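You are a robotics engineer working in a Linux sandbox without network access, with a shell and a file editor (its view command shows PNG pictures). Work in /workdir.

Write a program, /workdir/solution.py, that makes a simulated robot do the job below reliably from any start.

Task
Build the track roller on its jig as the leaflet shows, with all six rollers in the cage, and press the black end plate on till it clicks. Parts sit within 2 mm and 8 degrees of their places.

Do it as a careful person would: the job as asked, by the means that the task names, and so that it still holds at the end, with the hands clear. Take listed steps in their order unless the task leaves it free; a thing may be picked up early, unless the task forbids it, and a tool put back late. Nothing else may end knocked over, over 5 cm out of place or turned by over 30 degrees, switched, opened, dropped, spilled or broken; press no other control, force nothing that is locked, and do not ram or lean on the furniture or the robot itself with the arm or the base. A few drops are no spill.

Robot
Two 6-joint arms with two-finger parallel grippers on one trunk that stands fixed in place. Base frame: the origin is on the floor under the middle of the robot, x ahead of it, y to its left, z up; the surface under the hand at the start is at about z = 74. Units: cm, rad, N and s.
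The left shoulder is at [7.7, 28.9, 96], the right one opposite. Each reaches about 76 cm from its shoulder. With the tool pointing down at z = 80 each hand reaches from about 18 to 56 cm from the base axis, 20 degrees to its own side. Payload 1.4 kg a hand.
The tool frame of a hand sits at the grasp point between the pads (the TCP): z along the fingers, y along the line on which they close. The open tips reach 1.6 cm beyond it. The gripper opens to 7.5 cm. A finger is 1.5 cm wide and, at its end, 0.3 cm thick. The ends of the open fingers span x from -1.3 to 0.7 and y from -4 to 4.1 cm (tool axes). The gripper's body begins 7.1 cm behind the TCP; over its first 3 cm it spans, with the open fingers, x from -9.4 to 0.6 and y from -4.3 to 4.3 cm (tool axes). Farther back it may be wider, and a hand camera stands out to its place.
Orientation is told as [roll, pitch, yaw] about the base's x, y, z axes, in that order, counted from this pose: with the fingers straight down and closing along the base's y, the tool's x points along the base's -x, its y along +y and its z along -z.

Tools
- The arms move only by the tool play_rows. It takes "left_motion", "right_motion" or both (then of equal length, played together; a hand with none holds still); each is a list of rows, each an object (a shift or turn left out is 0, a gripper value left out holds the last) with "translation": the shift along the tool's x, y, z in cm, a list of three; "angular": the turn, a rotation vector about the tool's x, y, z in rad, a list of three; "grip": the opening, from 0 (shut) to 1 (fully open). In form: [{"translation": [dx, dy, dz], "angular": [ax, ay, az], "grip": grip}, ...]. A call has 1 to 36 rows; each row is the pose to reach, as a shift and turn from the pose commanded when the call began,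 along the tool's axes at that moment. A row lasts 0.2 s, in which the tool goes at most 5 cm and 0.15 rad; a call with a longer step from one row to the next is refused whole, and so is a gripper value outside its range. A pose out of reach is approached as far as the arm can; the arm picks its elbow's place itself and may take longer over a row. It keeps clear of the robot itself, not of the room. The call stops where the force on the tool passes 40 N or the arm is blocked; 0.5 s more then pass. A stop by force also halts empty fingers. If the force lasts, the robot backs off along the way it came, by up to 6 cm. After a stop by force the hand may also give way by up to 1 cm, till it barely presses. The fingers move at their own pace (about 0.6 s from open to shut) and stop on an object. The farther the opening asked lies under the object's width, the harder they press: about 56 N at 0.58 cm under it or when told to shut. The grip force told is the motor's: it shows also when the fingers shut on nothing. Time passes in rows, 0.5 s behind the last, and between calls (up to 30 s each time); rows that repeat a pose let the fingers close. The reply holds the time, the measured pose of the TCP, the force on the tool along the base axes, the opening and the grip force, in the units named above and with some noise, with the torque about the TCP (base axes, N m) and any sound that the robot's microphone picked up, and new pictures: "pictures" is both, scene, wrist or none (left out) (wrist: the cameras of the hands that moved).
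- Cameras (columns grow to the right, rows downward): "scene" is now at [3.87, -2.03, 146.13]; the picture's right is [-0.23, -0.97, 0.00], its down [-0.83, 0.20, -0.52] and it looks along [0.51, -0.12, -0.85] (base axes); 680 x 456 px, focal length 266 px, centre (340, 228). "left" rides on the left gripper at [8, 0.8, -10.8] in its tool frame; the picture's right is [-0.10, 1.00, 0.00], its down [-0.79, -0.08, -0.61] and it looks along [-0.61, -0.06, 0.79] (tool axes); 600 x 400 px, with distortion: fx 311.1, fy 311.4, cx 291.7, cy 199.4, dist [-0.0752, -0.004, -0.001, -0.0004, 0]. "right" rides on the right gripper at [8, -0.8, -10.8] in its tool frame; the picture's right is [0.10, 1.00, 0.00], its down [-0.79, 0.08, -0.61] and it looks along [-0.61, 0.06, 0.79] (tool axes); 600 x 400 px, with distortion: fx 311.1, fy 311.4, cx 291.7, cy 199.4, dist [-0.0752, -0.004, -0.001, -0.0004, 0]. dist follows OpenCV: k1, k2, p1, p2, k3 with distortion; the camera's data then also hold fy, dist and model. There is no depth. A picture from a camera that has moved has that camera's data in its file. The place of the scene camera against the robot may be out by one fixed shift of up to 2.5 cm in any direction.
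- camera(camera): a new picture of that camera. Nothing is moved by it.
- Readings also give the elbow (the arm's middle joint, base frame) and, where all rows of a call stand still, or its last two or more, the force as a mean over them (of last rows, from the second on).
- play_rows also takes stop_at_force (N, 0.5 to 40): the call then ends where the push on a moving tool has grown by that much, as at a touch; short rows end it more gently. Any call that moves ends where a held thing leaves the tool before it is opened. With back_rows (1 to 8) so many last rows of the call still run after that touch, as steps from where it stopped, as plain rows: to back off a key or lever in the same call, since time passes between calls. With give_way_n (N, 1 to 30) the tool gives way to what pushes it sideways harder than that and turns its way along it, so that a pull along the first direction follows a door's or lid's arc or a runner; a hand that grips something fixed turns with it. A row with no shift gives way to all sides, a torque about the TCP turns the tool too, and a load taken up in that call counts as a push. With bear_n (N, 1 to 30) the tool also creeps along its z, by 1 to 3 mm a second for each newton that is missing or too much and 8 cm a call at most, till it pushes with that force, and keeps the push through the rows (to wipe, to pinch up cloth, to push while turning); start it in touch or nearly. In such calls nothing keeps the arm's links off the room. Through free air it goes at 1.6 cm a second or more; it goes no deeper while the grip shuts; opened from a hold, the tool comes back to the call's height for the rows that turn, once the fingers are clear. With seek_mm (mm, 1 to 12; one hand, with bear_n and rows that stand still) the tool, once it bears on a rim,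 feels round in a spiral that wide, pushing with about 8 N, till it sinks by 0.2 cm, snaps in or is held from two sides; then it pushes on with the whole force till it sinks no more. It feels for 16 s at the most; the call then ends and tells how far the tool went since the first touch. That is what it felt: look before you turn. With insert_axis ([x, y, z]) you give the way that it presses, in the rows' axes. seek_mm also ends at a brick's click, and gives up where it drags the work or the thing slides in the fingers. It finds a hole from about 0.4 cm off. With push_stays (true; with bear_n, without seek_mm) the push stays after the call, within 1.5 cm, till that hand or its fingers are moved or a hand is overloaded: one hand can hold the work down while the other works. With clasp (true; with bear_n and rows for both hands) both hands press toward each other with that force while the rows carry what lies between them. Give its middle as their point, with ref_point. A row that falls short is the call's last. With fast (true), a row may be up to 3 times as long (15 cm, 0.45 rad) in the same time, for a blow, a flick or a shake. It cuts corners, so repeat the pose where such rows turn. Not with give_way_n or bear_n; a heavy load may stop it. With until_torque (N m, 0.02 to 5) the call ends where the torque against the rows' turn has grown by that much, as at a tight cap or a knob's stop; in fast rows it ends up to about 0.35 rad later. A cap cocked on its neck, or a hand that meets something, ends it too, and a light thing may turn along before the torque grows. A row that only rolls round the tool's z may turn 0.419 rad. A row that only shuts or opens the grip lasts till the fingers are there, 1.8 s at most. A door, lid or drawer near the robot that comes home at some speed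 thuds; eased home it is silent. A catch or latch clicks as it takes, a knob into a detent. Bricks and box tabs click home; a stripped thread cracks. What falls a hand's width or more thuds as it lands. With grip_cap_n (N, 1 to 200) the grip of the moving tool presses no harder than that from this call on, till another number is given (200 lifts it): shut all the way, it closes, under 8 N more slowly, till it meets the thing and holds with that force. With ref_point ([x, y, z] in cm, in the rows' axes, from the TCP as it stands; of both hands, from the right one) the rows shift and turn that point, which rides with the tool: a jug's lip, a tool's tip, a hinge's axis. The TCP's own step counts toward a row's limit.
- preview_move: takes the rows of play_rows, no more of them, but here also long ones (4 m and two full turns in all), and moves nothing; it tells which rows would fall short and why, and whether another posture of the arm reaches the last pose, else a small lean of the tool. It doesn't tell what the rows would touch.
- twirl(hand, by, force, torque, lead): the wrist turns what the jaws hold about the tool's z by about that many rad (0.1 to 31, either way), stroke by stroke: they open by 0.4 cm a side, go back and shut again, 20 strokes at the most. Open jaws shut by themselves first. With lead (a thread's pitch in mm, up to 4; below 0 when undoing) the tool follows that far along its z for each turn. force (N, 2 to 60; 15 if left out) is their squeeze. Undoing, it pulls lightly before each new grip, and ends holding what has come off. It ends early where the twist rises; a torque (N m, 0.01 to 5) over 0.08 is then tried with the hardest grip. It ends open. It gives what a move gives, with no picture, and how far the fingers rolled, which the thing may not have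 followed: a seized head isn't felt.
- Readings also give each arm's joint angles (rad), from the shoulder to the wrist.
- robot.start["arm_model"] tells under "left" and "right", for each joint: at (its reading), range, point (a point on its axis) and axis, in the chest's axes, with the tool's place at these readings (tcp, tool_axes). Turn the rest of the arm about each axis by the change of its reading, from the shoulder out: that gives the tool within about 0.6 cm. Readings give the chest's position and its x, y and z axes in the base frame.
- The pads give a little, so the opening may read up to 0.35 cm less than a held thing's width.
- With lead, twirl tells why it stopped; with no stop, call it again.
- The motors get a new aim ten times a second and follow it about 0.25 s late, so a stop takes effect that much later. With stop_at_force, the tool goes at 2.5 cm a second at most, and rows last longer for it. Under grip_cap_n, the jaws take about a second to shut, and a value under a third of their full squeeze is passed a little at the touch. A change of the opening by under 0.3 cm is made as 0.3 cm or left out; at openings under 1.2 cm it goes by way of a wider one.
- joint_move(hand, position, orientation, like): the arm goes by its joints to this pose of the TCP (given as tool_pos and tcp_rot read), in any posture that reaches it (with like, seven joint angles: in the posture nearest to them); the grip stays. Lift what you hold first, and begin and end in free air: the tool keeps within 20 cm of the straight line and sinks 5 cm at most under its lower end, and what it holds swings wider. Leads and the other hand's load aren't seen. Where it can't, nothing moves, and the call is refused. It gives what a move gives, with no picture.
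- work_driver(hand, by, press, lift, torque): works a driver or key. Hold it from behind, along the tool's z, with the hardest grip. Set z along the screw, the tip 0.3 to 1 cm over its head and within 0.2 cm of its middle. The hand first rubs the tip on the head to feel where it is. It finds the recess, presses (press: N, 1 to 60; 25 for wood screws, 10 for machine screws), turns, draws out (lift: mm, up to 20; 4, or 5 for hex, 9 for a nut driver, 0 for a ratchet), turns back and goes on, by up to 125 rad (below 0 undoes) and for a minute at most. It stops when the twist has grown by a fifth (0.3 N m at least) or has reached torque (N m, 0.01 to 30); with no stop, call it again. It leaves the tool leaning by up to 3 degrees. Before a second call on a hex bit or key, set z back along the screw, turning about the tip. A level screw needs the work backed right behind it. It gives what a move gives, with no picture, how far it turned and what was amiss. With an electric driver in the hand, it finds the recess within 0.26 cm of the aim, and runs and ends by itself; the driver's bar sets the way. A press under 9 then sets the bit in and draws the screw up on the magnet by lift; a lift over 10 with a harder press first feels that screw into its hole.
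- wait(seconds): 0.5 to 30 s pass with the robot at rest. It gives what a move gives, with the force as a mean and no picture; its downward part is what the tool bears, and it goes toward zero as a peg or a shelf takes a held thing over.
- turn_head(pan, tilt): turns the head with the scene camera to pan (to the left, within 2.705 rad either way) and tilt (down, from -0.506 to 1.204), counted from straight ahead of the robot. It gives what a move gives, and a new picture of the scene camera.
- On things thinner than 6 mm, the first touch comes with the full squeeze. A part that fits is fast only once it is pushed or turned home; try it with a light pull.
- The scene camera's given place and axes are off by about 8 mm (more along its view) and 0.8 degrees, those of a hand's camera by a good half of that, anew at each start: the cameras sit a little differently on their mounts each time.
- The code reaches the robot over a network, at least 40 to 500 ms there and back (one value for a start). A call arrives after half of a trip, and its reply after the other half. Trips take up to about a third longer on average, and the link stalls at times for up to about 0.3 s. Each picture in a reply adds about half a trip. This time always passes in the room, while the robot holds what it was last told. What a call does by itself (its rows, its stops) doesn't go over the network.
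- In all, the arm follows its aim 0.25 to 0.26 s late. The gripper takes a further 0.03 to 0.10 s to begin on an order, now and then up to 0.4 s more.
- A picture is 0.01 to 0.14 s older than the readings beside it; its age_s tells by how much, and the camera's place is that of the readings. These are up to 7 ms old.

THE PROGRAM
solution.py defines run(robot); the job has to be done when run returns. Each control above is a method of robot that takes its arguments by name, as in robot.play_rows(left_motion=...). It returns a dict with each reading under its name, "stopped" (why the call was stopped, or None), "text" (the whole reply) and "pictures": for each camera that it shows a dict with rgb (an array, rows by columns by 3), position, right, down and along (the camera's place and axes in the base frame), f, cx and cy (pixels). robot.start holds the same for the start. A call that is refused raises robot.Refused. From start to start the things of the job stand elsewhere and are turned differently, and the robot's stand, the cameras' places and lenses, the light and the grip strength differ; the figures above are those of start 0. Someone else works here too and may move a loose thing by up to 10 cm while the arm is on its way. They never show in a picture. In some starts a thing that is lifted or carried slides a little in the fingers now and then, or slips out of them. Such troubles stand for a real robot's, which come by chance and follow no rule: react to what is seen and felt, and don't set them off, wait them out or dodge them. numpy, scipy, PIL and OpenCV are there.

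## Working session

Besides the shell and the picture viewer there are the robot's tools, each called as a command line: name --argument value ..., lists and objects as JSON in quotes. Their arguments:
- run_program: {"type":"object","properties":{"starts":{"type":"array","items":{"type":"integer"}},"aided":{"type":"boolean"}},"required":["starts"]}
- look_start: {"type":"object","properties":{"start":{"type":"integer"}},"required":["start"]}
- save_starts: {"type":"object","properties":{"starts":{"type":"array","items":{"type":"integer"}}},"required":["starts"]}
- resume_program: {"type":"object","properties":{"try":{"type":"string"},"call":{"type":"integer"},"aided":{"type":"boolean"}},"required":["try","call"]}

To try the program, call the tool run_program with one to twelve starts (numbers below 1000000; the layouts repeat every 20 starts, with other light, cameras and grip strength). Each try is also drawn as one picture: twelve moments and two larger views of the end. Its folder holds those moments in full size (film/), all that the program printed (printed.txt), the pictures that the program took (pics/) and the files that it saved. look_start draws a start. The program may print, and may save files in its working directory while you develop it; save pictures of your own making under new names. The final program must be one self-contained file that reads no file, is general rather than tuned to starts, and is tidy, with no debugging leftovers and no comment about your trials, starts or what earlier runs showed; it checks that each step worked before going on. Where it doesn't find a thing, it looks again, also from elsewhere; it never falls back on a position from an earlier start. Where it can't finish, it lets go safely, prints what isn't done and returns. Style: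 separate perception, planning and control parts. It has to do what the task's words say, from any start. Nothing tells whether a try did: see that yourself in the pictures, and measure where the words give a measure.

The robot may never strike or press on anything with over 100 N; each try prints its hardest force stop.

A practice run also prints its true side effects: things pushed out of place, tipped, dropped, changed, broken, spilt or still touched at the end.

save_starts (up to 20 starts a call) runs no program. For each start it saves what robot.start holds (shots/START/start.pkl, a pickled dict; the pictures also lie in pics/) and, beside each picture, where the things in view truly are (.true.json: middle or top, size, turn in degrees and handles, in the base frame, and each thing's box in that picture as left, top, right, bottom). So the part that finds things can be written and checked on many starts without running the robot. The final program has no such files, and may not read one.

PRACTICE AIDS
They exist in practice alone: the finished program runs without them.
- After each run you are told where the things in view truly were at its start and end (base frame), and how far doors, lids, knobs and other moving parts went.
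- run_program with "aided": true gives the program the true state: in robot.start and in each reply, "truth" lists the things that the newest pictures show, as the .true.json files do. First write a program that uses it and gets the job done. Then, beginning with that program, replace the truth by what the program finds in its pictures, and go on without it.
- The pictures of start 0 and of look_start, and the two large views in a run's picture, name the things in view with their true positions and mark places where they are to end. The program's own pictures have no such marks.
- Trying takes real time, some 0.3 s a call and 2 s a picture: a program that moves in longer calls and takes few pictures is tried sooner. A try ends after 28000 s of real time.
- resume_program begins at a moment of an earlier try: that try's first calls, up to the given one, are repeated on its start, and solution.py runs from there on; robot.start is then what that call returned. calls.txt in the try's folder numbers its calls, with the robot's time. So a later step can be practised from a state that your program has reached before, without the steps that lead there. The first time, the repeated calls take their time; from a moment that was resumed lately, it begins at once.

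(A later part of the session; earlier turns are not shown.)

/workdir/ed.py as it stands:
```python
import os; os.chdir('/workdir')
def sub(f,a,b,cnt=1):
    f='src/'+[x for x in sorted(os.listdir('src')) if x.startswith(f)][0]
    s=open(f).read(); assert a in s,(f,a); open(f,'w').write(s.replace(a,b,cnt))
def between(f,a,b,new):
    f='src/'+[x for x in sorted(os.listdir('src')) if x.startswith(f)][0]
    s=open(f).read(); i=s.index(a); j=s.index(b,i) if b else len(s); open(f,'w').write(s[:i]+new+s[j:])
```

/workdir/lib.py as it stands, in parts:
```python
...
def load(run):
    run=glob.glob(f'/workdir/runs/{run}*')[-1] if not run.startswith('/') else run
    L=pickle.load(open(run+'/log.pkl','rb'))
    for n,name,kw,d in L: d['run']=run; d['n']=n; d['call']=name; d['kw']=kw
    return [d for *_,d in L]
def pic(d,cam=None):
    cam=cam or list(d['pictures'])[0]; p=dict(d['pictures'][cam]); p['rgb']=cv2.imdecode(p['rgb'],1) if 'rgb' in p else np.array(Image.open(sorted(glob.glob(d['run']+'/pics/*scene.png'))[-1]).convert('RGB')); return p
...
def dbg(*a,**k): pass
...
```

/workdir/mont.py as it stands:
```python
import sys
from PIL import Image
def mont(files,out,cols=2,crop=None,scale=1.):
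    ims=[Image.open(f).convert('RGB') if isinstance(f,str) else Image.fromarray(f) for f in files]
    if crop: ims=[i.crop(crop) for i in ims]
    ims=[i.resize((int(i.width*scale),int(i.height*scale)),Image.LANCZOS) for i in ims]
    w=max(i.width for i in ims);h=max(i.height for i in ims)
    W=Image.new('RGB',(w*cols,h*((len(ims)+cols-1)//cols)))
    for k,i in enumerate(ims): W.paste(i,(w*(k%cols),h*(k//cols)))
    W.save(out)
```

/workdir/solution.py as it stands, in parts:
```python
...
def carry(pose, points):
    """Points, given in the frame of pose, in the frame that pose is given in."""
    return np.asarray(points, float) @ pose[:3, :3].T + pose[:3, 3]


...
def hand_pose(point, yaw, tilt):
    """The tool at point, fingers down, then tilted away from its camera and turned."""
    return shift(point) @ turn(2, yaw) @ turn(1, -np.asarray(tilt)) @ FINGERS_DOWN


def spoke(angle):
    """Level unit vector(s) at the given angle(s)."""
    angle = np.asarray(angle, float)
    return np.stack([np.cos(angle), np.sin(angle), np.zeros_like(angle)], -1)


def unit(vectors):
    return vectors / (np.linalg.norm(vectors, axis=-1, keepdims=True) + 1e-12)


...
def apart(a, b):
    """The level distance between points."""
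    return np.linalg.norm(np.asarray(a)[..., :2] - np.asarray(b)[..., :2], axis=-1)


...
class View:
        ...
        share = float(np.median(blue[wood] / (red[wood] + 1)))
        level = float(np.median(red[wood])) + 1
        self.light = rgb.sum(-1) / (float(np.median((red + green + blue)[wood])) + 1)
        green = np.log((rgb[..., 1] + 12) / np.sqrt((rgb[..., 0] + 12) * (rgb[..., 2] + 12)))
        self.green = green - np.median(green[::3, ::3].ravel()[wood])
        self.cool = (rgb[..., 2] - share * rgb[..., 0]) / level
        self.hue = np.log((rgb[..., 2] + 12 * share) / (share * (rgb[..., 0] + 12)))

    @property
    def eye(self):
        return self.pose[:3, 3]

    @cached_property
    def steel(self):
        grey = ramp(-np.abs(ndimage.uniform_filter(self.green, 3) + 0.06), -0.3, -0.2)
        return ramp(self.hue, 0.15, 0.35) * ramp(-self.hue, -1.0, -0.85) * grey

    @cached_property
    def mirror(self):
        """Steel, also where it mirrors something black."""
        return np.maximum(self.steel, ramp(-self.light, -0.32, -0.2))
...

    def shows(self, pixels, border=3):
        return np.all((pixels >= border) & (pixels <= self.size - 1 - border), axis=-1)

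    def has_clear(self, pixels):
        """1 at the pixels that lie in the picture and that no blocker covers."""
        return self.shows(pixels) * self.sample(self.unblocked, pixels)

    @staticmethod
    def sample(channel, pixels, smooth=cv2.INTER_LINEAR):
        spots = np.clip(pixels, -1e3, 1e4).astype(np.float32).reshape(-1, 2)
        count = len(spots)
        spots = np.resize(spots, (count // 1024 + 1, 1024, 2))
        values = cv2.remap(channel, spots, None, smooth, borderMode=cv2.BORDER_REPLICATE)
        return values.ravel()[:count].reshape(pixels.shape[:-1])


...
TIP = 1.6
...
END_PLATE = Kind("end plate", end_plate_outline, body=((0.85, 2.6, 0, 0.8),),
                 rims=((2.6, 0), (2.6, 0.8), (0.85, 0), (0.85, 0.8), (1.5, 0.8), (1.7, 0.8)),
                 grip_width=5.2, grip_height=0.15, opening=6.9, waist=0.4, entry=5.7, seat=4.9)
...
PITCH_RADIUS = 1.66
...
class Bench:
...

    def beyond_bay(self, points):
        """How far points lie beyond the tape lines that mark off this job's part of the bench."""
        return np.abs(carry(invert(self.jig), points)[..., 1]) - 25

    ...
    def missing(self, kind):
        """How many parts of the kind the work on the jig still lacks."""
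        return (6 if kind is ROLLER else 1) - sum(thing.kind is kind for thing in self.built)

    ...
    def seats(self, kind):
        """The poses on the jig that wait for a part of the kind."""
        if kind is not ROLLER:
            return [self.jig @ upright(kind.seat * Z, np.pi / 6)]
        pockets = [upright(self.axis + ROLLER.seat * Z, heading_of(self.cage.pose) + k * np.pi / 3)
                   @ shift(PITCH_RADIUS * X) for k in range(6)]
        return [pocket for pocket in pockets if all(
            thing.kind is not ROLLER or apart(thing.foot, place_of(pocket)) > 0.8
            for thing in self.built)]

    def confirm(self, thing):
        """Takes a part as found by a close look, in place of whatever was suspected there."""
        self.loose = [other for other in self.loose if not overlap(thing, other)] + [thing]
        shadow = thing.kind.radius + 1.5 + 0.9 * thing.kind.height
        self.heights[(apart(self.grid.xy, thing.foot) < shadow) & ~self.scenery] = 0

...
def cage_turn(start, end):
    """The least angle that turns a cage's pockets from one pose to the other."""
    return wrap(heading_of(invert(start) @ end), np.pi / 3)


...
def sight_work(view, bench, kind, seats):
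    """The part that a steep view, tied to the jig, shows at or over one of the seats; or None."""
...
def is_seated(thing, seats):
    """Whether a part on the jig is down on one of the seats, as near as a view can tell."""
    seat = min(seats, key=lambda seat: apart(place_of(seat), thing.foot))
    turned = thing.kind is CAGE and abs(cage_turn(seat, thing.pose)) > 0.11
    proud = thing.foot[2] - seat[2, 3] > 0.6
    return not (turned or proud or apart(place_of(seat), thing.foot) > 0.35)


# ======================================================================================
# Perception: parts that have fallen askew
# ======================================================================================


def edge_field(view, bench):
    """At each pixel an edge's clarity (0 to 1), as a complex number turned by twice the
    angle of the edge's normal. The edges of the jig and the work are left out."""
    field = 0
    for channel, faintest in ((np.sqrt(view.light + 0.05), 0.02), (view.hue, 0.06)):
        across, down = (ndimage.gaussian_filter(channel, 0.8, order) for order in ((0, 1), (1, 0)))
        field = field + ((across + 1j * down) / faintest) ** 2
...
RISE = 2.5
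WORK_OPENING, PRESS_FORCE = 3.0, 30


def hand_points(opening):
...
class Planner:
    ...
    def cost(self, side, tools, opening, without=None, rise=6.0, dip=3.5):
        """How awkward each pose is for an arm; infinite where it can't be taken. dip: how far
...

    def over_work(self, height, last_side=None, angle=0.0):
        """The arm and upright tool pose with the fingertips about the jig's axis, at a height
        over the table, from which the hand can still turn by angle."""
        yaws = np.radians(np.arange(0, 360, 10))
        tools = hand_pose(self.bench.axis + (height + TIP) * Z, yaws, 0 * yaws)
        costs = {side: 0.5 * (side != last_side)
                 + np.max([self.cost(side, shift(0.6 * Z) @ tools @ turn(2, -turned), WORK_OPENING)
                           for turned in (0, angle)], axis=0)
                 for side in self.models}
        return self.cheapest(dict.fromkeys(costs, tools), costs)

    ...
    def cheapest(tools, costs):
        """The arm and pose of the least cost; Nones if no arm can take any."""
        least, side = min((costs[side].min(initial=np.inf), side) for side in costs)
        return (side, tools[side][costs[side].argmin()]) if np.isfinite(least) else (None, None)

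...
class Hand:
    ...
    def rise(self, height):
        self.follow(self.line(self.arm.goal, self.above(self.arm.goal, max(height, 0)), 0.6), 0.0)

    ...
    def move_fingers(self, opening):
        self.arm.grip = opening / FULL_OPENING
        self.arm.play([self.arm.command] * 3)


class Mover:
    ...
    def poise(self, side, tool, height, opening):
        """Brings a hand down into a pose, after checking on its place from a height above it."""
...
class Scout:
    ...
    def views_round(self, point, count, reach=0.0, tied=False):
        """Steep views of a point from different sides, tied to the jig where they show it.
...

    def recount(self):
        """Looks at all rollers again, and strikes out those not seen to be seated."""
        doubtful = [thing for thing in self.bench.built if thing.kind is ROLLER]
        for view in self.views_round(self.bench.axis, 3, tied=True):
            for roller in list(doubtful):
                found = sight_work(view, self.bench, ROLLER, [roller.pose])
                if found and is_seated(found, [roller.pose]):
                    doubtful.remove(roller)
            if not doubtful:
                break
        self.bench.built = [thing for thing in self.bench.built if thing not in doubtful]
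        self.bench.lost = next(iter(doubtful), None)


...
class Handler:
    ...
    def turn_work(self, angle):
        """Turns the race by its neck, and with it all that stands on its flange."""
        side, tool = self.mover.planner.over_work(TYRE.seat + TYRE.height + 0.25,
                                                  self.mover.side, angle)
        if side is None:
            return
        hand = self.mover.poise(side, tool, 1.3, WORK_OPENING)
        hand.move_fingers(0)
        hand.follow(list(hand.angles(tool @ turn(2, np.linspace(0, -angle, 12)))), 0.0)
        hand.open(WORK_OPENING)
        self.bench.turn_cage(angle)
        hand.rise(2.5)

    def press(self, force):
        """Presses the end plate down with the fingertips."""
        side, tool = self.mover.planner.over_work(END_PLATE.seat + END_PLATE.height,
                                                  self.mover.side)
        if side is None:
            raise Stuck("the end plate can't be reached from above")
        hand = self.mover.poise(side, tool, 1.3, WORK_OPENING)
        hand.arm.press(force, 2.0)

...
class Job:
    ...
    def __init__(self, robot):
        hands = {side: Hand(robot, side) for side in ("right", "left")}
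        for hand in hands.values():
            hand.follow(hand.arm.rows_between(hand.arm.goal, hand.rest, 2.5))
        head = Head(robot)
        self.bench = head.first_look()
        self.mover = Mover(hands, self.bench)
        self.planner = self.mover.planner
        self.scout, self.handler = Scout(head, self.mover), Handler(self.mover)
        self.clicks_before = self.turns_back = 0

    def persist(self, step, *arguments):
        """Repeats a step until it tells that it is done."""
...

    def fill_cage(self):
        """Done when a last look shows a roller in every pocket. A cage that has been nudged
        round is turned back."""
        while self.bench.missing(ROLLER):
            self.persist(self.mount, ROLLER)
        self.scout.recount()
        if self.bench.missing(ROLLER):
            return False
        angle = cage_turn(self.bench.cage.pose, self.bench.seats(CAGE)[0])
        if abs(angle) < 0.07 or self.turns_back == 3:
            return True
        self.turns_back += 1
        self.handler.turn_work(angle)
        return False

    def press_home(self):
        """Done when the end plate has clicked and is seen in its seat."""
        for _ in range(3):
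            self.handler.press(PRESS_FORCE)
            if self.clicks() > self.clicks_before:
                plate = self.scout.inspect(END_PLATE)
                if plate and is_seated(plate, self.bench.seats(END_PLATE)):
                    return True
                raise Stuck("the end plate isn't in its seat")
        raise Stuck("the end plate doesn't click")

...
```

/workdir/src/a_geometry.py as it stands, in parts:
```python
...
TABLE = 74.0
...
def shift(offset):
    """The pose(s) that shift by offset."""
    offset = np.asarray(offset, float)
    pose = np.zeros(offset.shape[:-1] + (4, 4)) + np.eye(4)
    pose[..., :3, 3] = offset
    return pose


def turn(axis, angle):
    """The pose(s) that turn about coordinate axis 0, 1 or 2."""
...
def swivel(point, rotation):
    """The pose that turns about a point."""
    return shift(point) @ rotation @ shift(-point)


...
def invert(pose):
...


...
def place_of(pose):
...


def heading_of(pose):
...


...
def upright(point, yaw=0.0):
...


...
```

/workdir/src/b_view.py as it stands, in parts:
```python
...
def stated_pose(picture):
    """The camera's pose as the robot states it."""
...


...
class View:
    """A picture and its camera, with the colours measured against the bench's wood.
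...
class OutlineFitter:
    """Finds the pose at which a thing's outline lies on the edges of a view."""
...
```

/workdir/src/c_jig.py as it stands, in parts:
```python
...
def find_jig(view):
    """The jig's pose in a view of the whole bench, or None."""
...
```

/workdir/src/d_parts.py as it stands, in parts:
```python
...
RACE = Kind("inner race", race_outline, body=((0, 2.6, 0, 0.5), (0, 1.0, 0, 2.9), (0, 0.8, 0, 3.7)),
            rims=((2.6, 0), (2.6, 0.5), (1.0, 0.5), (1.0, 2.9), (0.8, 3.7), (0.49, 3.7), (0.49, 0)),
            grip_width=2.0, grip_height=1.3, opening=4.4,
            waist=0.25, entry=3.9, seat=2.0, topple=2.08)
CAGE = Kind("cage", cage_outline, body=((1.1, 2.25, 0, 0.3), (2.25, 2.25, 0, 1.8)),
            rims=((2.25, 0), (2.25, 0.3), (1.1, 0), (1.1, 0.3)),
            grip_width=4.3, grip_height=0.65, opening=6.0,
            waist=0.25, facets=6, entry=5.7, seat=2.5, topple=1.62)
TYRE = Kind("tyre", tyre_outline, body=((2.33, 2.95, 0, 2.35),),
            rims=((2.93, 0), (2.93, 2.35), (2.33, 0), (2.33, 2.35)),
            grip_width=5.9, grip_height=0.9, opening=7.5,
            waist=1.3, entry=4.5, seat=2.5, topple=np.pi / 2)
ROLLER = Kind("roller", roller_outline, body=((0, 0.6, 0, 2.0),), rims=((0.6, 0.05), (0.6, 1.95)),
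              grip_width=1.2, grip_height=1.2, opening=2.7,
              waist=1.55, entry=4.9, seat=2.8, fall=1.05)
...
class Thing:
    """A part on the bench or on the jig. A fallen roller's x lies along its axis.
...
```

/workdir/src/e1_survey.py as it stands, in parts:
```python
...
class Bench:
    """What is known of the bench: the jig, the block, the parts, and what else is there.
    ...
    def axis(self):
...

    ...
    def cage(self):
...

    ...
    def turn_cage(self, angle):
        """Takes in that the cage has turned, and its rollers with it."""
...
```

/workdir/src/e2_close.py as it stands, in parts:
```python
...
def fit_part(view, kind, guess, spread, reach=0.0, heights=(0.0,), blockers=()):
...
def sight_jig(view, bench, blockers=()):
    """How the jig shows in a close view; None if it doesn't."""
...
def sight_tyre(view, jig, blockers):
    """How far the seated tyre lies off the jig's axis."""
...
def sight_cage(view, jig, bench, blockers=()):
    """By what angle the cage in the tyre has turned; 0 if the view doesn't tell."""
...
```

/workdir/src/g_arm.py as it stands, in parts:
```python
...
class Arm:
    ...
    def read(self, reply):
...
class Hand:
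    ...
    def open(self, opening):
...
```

View /workdir/a.png

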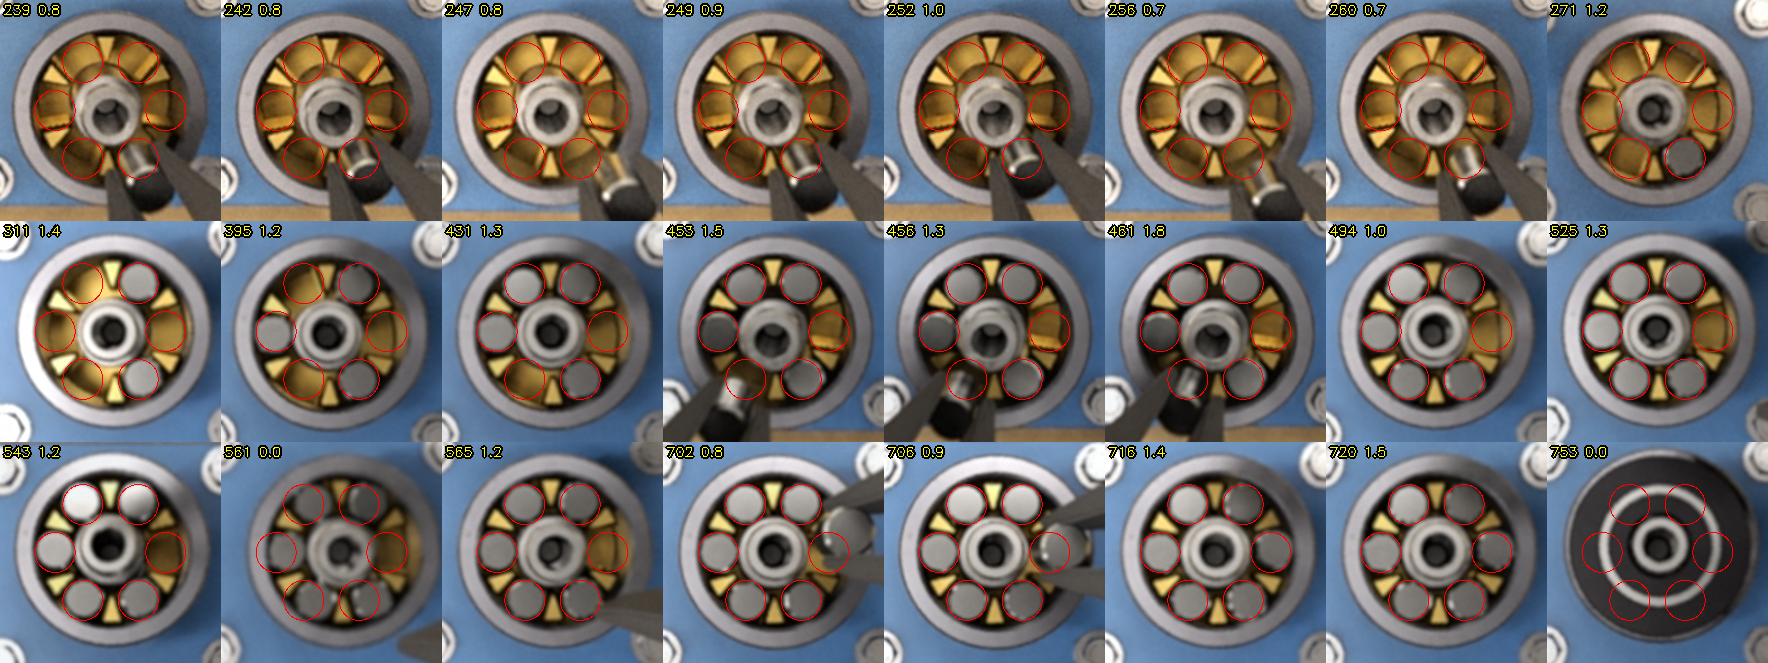

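```bash
cd /workdir; cat > t74.py <<'E'
# roller offsets in the last steep views before the plate goes on (logged runs)
from lib import *
import os
def measure(v,J):
    B=Bench.__new__(Bench); B.jig=J; B.built=[Thing(k,J@upright(k.seat*Z,np.pi/6)) for k in (RACE,CAGE,TYRE)]
    fit=sight_jig(v,B)
    if fit is None: return None
    v.pose=J@invert(fit.pose)@v.pose
    a=sight_cage(v,J,B); B.turn_cage(a)
    c=OutlineFitter(v,prong_tips_outline,(),[]).fit(B.cage.pose,[0.2,0.2,0.01,0.002,0.002,0.1],windows=(3,2,2))
    ty=sight_tyre(v,J,[]); out=[]
    for k in range(6):
        seat=J@upright(ROLLER.seat*Z,np.pi/6+k*np.pi/3)@shift(1.66*X)
        f=fit_part(v,ROLLER,swivel(B.axis,turn(2,a))@seat,[0.2,0.2,0.01,0.003,0.003,1e-4],0.25)
        inc=c.pose@upright(0.3*Z,k*np.pi/3)@shift(1.66*X)
        out.append(np.r_[place_of(invert(seat)@f.pose)[:2],place_of(invert(inc)@f.pose)[:2],f.support])
    return np.degrees(a),place_of(c.pose)[:2]-B.axis[:2],ty[:2],np.array(out)
if __name__=='__main__':
  for run in sorted(sum((glob.glob('runs/%s*'%a) for a in sys.argv[1:]),[])):
    name=os.path.basename(run)
    if 'built' not in open(run+'/printed.txt').read(): continue
    L=load(name); lines=open(run+'/dbg.txt').read().split('\n')
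    t=[int(l.split()[0]) for l in lines if 'TAKE end plate' in l][0]
    n=[int(l.split()[0]) for l in lines if ' work roller' in l and int(l.split()[0])<t][-1]
    d=L[n]; head=[e for e in L if e['call']=='turn_head'][0]; p=pic(head); hv=View(p,stated_pose(p)); seen=find_jig(hv)
    seen = seen @ turn(2, np.pi * (seen[0, 0] < 0)); J = upright(np.r_[place_of(seen)[:2], TABLE], heading_of(seen))
    m=measure(View(pic(d),d['pose']),J)
    if m is None: print(name,'nojig'); continue
    a,c,ty,o=m; k=np.hypot(*o[:,:2].T).argmax()
    print(name[4:],'turn %4.1f cage %.1f tyre %.1f | vs jig %.1f'%(a,10*np.hypot(*c),10*np.hypot(*ty),10*np.hypot(*o[k,:2])),(10*o[k,:2]).round(1),'vs cage %.1f'%(10*np.hypot(*o[:,2:4].T).max()),'meanr %.1f'%(10*o[:,0].mean()),'s %.2f'%o[:,4].min())
E
python t74.py 035 038 042
```

```text
start424 turn  0.4 cage 0.2 tyre 0.4 | vs jig 1.1 [1.1 0.3] vs cage 1.2 meanr 0.0 s 0.58
start440 turn -0.0 cage 0.3 tyre 0.4 | vs jig 1.4 [1.2 0.7] vs cage 1.4 meanr 0.8 s 0.67
start445 turn -1.5 cage 0.5 tyre 1.1 | vs jig 1.8 [ 0.2 -1.8] vs cage 1.2 meanr 0.5 s 0.65
start451 turn  2.4 cage 0.8 tyre 0.5 | vs jig 2.4 [2.  1.3] vs cage 1.4 meanr 0.4 s 0.58
start454 turn  1.3 cage 0.5 tyre 1.1 | vs jig 1.4 [0.7 1.2] vs cage 1.2 meanr 0.3 s 0.58
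start460 turn  1.1 cage 1.0 tyre 1.6 | vs jig 2.4 [ 2.4 -0.4] vs cage 1.5 meanr 0.0 s 0.71
start463 turn -0.7 cage 0.8 tyre 1.3 | vs jig 1.1 [ 0.9 -0.7] vs cage 0.8 meanr 0.2 s 0.59
start466 turn  1.1 cage 0.5 tyre 0.4 | vs jig 0.7 [ 0.4 -0.5] vs cage 1.5 meanr 0.1 s 0.58
start468 turn -0.2 cage 0.0 tyre 0.6 | vs jig 1.4 [ 1.2 -0.8] vs cage 1.4 meanr 0.3 s 0.48
start472 turn -0.6 cage 0.3 tyre 1.0 | vs jig 1.7 [1.6 0.4] vs cage 1.4 meanr 0.4 s 0.62
start474 turn  0.2 cage 0.6 tyre 1.0 | vs jig 1.6 [1.5 0.4] vs cage 1.1 meanr -0.2 s 0.67
start477 turn -1.0 cage 0.4 tyre 0.5 | vs jig 0.8 [ 0.5 -0.6] vs cage 0.9 meanr 0.1 s 0.65
start1302 turn -0.9 cage 0.3 tyre 0.3 | vs jig 1.7 [ 1.7 -0.2] vs cage 1.5 meanr 0.3 s 0.58
start1303 turn  1.8 cage 0.6 tyre 0.3 | vs jig 1.4 [1. 1.] vs cage 1.1 meanr 0.1 s 0.50
start1307 turn  2.0 cage 0.1 tyre 0.8 | vs jig 1.5 [1.3 0.7] vs cage 1.4 meanr 0.4 s 0.48
start1308 turn  0.1 cage 0.7 tyre 0.5 | vs jig 1.3 [-0.8 -1. ] vs cage 1.1 meanr 0.2 s 0.58
start1310 turn  1.4 cage 0.5 tyre 0.6 | vs jig 1.1 [-0.7  0.8] vs cage 1.4 meanr 0.2 s 0.62
start1311 turn  2.6 cage 0.7 tyre 0.8 | vs jig 1.8 [0.1 1.8] vs cage 1.3 meanr 0.3 s 0.56
start1312 turn  1.5 cage 0.5 tyre 1.3 | vs jig 1.9 [0.2 1.9] vs cage 1.2 meanr 0.3 s 0.60
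start1313 turn  0.7 cage 0.2 tyre 0.5 | vs jig 1.5 [1.5 0.5] vs cage 1.5 meanr 0.8 s 0.48
start1314 turn  1.0 cage 0.6 tyre 0.6 | vs jig 1.2 [0.9 0.9] vs cage 1.6 meanr 0.7 s 0.40
start1318 turn  0.3 cage 0.4 tyre 0.5 | vs jig 1.7 [ 1.3 -1. ] vs cage 1.5 meanr 0.4 s 0.56
start1319 turn  0.1 cage 1.0 tyre 0.8 | vs jig 1.5 [-1.2 -0.8] vs cage 0.8 meanr -0.4 s 0.60
start1440 turn  0.4 cage 0.6 tyre 0.4 | vs jig 1.5 [ 1.4 -0.4] vs cage 1.3 meanr 0.5 s 0.71
start1441 turn -0.0 cage 0.0 tyre 0.5 | vs jig 1.4 [1.4 0.2] vs cage 1.4 meanr -0.1 s 0.65
start1442 turn  0.6 cage 0.4 tyre 0.6 | vs jig 1.4 [1.3 0.5] vs cage 1.1 meanr 0.5 s 0.60
start1443 turn  0.4 cage 0.9 tyre 0.8 | vs jig 1.3 [-1.3 -0.2] vs cage 1.2 meanr 0.1 s 0.62
start1446 turn -1.7 cage 0.4 tyre 1.1 | vs jig 2.1 [ 1.3 -1.6] vs cage 1.6 meanr 0.3 s 0.56
start1448 turn -2.0 cage 0.9 tyre 0.7 | vs jig 1.3 [-1.3 -0.3] vs cage 1.1 meanr -0.3 s 0.54
start1450 turn  1.0 cage 0.5 tyre 1.0 | vs jig 1.1 [-0.7  0.8] vs cage 0.8 meanr -0.5 s 0.56
start1452 turn  0.9 cage 0.3 tyre 0.7 | vs jig 1.6 [ 1.6 -0.1] vs cage 1.4 meanr 0.1 s 0.54
start1453 turn  0.2 cage 0.7 tyre 1.3 | vs jig 2.1 [1.2 1.7] vs cage 1.4 meanr 0.4 s 0.67
start1454 turn -0.5 cage 0.5 tyre 0.2 | vs jig 0.6 [-0.4 -0.5] vs cage 0.7 meanr 0.1 s 0.50
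start1457 turn  0.2 cage 0.5 tyre 1.4 | vs jig 1.5 [1.5 0.2] vs cage 1.7 meanr 0.4 s 0.50
start1474 turn -0.5 cage 0.3 tyre 0.5 | vs jig 1.7 [ 1.4 -0.9] vs cage 1.9 meanr 0.7 s 0.58
```

```bash
cd /workdir; python tol.py 035 038 | cut -c1-130; ls runs/043_start1608/film; cat start0/pics/000_scene.json | head -c 1500; ls start0 start0/pics; python - <<'E'
from PIL import Image
im=Image.open('/workdir/runs/043_start1608/film.png'); print(im.size)
E
```

```text
035_start424 452 455 cage turn 0.0 cage off 0.00 tyre off 0.00 roller vs jig 0.11 vs cage turn 0.11 vs cage 0.11 tilt 0
035_start440 419 471 cage turn 1.0 cage off 0.00 tyre off 0.10 roller vs jig 0.11 vs cage turn 0.11 vs cage 0.11 tilt 0
035_start445 486 489 cage turn -1.0 cage off 0.10 tyre off 0.10 roller vs jig 0.17 vs cage turn 0.16 vs cage 0.14 tilt 0
035_start451 431 434 cage turn 2.0 cage off 0.00 tyre off 0.00 roller vs jig 0.24 vs cage turn 0.20 vs cage 0.20 tilt 0
035_start454 576 579 cage turn 1.0 cage off 0.00 tyre off 0.10 roller vs jig 0.11 vs cage turn 0.09 vs cage 0.09 tilt 0
035_start460 493 496 cage turn 1.0 cage off 0.10 tyre off 0.10 roller vs jig 0.18 vs cage turn 0.18 vs cage 0.13 tilt 0
035_start463 447 482 cage turn -1.0 cage off 0.00 tyre off 0.00 roller vs jig 0.11 vs cage turn 0.08 vs cage 0.08 tilt 0
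035_start466 440 443 cage turn 1.0 cage off 0.10 tyre off 0.10 roller vs jig 0.14 vs cage turn 0.12 vs cage 0.09 tilt 0
035_start468 450 453 cage turn 0.0 cage off 0.00 tyre off 0.00 roller vs jig 0.09 vs cage turn 0.09 vs cage 0.09 tilt 0
035_start472 464 467 cage turn 0.0 cage off 0.00 tyre off 0.10 roller vs jig 0.17 vs cage turn 0.17 vs cage 0.17 tilt 0
035_start474 559 562 cage turn 0.0 cage off 0.00 tyre off 0.10 roller vs jig 0.09 vs cage turn 0.09 vs cage 0.09 tilt 0
035_start477 463 466 cage turn -1.0 cage off 0.00 tyre off 0.00 roller vs jig 0.13 vs cage turn 0.15 vs cage 0.15 tilt 0
038_start1302 454 457 cage turn -1.0 cage off 0.00 tyre off 0.00 roller vs jig 0.09 vs cage turn 0.11 vs cage 0.11 tilt 0
038_start1303 569 572 cage turn 2.0 cage off 0.10 tyre off 0.14 roller vs jig 0.18 vs cage turn 0.15 vs cage 0.15 tilt 0
038_start1307 488 491 cage turn 2.0 cage off 0.00 tyre off 0.14 roller vs jig 0.17 vs cage turn 0.15 vs cage 0.15 tilt 0
038_start1308 486 519 cage turn 0.0 cage off 0.00 tyre off 0.00 roller vs jig 0.11 vs cage turn 0.11 vs cage 0.11 tilt 0
038_start1310 470 473 cage turn 1.0 cage off 0.00 tyre off 0.00 roller vs jig 0.12 vs cage turn 0.11 vs cage 0.11 tilt 0
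038_start1311 484 514 cage turn 3.0 cage off 0.00 tyre off 0.00 roller vs jig 0.17 vs cage turn 0.10 vs cage 0.10 tilt 0
038_start1312 437 467 cage turn 1.0 cage off 0.00 tyre off 0.10 roller vs jig 0.14 vs cage turn 0.12 vs cage 0.12 tilt 0
038_start1313 432 435 cage turn 0.0 cage off 0.10 tyre off 0.10 roller vs jig 0.17 vs cage turn 0.17 vs cage 0.11 tilt 0
038_start1314 656 683 cage turn 1.0 cage off 0.10 tyre off 0.10 roller vs jig 0.17 vs cage turn 0.15 vs cage 0.09 tilt 0
038_start1318 655 658 cage turn -0.0 cage off 0.00 tyre off 0.00 roller vs jig 0.12 vs cage turn 0.12 vs cage 0.12 tilt 0
038_start1319 489 492 cage turn 0.0 cage off 0.00 tyre off 0.10 roller vs jig 0.11 vs cage turn 0.11 vs cage 0.11 tilt 0
00_0s.png
01_56s.png
02_123s.png
03_177s.png
04_288s.png
05_460s.png
06_713s.png
07_931s.png
08_1162s.png
09_1369s.png
10_1681s.png
11_2023s.png
{"position": [3.87, -2.03, 146.13], "right": [-0.2336, -0.9723, 0.0], "down": [-0.8278, 0.1988, -0.5246], "along": [0.5101, -0.1225, -0.8513], "f": 265.7, "cx": 340.0, "cy": 228.0, "age_s": 0.045}start0:
pics

start0/pics:
000_left.json
000_left.png
000_right.json
000_right.png
000_scene.json
000_scene.png
(1280, 1000)
```

View /workdir/runs/043_start1608/film.png

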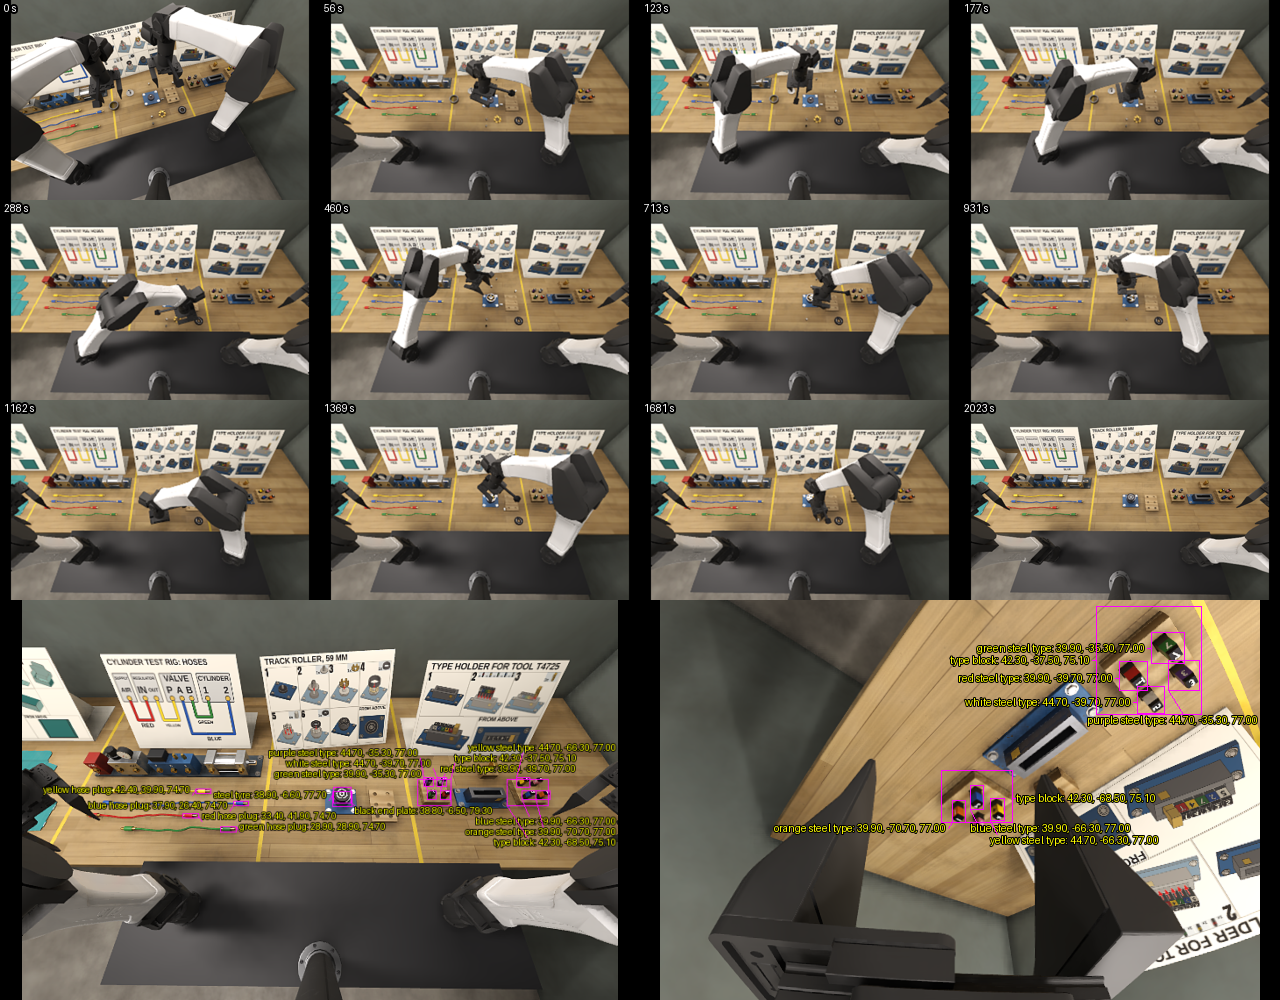

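```bash
cd /workdir; python - <<'E'
from ed import *
sub('e1','''    def confirm(self, thing):''','''    def roller_misses(self, angle=0.0):
        """How far each seated roller would stand off its place, with the work turned by angle."""
        places = carry(self.jig, PITCH_RADIUS * spoke((np.arange(6) + 0.5) * np.pi / 3 - angle))
        return np.array([apart(places, roller.foot).min() for roller in self.rollers])

    def confirm(self, thing):''')
sub('e1','''    def beyond_bay(self, points):''','''    @property
    def rollers(self):
        return [thing for thing in self.built if thing.kind is ROLLER]

    def beyond_bay(self, points):''')
sub('e1','''        return [pocket for pocket in pockets if all(
            thing.kind is not ROLLER or apart(thing.foot, place_of(pocket)) > 0.8
            for thing in self.built)]
''','''        return [pocket for pocket in pockets
                if all(apart(roller.foot, place_of(pocket)) > 0.8 for roller in self.rollers)]
''')
sub('e2','''    return not (turned or proud or apart(place_of(seat), thing.foot) > 0.35)
''','''    return not (turned or proud or apart(place_of(seat), thing.foot) > 0.35)


def sight_seated_roller(views, bench, roller):
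    """The exact pose of a roller in its pocket, or None if no view shows it seated there."""
    feet = []
    for view in views:
        found = sight_work(view, bench, ROLLER, [roller.pose])
        if found and is_seated(found, [roller.pose]):
            fit = fit_part(view, ROLLER, roller.pose, [0.2, 0.2, 0.01, 0.003, 0.003, 1e-4], 0.25)
            feet.append(place_of(fit.pose))
    dbg('  feet', *[10 * (foot - roller.foot)[:2] for foot in feet]) #dbg
    return upright(np.median(feet, axis=0)) if feet else None
''')
between('h_','    def recount(self):','\n\n# =====','''    def recount(self):
        """Notes exactly where the rollers stand, and strikes out those not seen to be seated."""
        bench, views = self.bench, list(self.views_round(self.bench.axis, 3, tied=True))
        for roller in bench.rollers:
            pose = sight_seated_roller(views, bench, roller)
            if pose is None:
                bench.built.remove(roller)
                bench.lost = roller
            else:
                roller.pose = pose
''')
between('f_','    def over_work(','    @staticmethod','''    def over_work(self, height, opening, last_side=None, angle=0.0, line=0 * Z):
        """The arm and upright tool pose with the fingertips about the jig's axis, at a height
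        over the table, from which the hand can still turn by angle. line: the way along which
        the fingers should close."""
        yaws = np.radians(np.arange(0, 360, 10))
        tools = hand_pose(self.bench.axis + (height + TIP) * Z, yaws, 0 * yaws)
        costs = {side: 0.5 * (side != last_side) + 20 * (spoke(yaws) @ line) ** 2
                 + np.max([self.cost(side, shift(0.6 * Z) @ tools @ turn(2, -turned), opening)
                           for turned in (0, angle)], axis=0)
                 for side in self.models}
        return self.cheapest(dict.fromkeys(costs, tools), costs)

''')
sub('h_','''over_work(TYRE.seat + TYRE.height + 0.25,
''','''over_work(TYRE.seat + TYRE.height + 0.25, WORK_OPENING,
''')
sub('h_','''over_work(END_PLATE.seat + END_PLATE.height,
''','''over_work(END_PLATE.seat + END_PLATE.height, WORK_OPENING,
''')
sub('h_','''    def press(self, force):
        """Presses the end''','''    def centre_tyre(self, roller):
        """Pinches the tyre into the middle, so that it pushes in a roller that stands out."""
        line = unit((roller.foot - self.bench.axis) * (X + Y))
        side, tool = self.mover.planner.over_work(TYRE.seat + TYRE.waist, TYRE.opening,
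                                                  self.mover.side, line=line)
        if side is None:
            return
        hand = self.mover.poise(side, shift(-0.03 * line) @ tool, 1.8, TYRE.opening)
        hand.move_fingers(0)
        dbg('CENTRE', hand.arm.width, np.degrees(np.arcsin(tool[:3, 0] @ line)), 10 * (place_of(hand.tool) - place_of(tool)) @ line) #dbg
        hand.open(TYRE.opening)
        hand.rise(3.0)

    def press(self, force):
        """Presses the end''')
between('h_','    def fill_cage(self):','    def press_home','''    def fill_cage(self):
        """Done when a last look shows a roller in every pocket, and none of them far off."""
        while self.bench.missing(ROLLER):
            self.persist(self.mount, ROLLER)
        self.scout.recount()
        return not self.bench.missing(ROLLER) and self.true_up()

    def true_up(self):
        """Turns the work or centres the tyre, if the rollers' play has taken one off its place.
        Tells whether there is nothing more to do."""
        bench, angles = self.bench, np.radians(np.arange(-30, 30, 0.5))
        misses = bench.roller_misses()
        turned = abs(cage_turn(bench.cage.pose, bench.seats(CAGE)[0])) > 0.08
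        dbg('MISSES', 10 * misses, 57.3 * cage_turn(bench.cage.pose, bench.seats(CAGE)[0])) #dbg
        if self.corrections == 4 or (misses.max() < ROLLER_TOLERANCE and not turned):
            return True
        self.corrections += 1
        least, angle = min((bench.roller_misses(angle).max(), angle) for angle in angles)
        if turned or least < min(ROLLER_TOLERANCE, misses.max() - 0.03):
            self.handler.turn_work(angle)
        else:
            self.handler.centre_tyre(bench.rollers[misses.argmax()])
        return False

''')
sub('h_','self.clicks_before = self.turns_back = 0','self.clicks_before = self.corrections = 0')
sub('f_','WORK_OPENING, PRESS_FORCE = 3.0, 30\n','WORK_OPENING, PRESS_FORCE = 3.0, 30\nROLLER_TOLERANCE = 0.175\n')
E
cat src/*.py dev.py > solution.py; echo "ROLLER_TOLERANCE = 0.11" >> solution.py; python -c "import solution"
```

```text
(no output)
```

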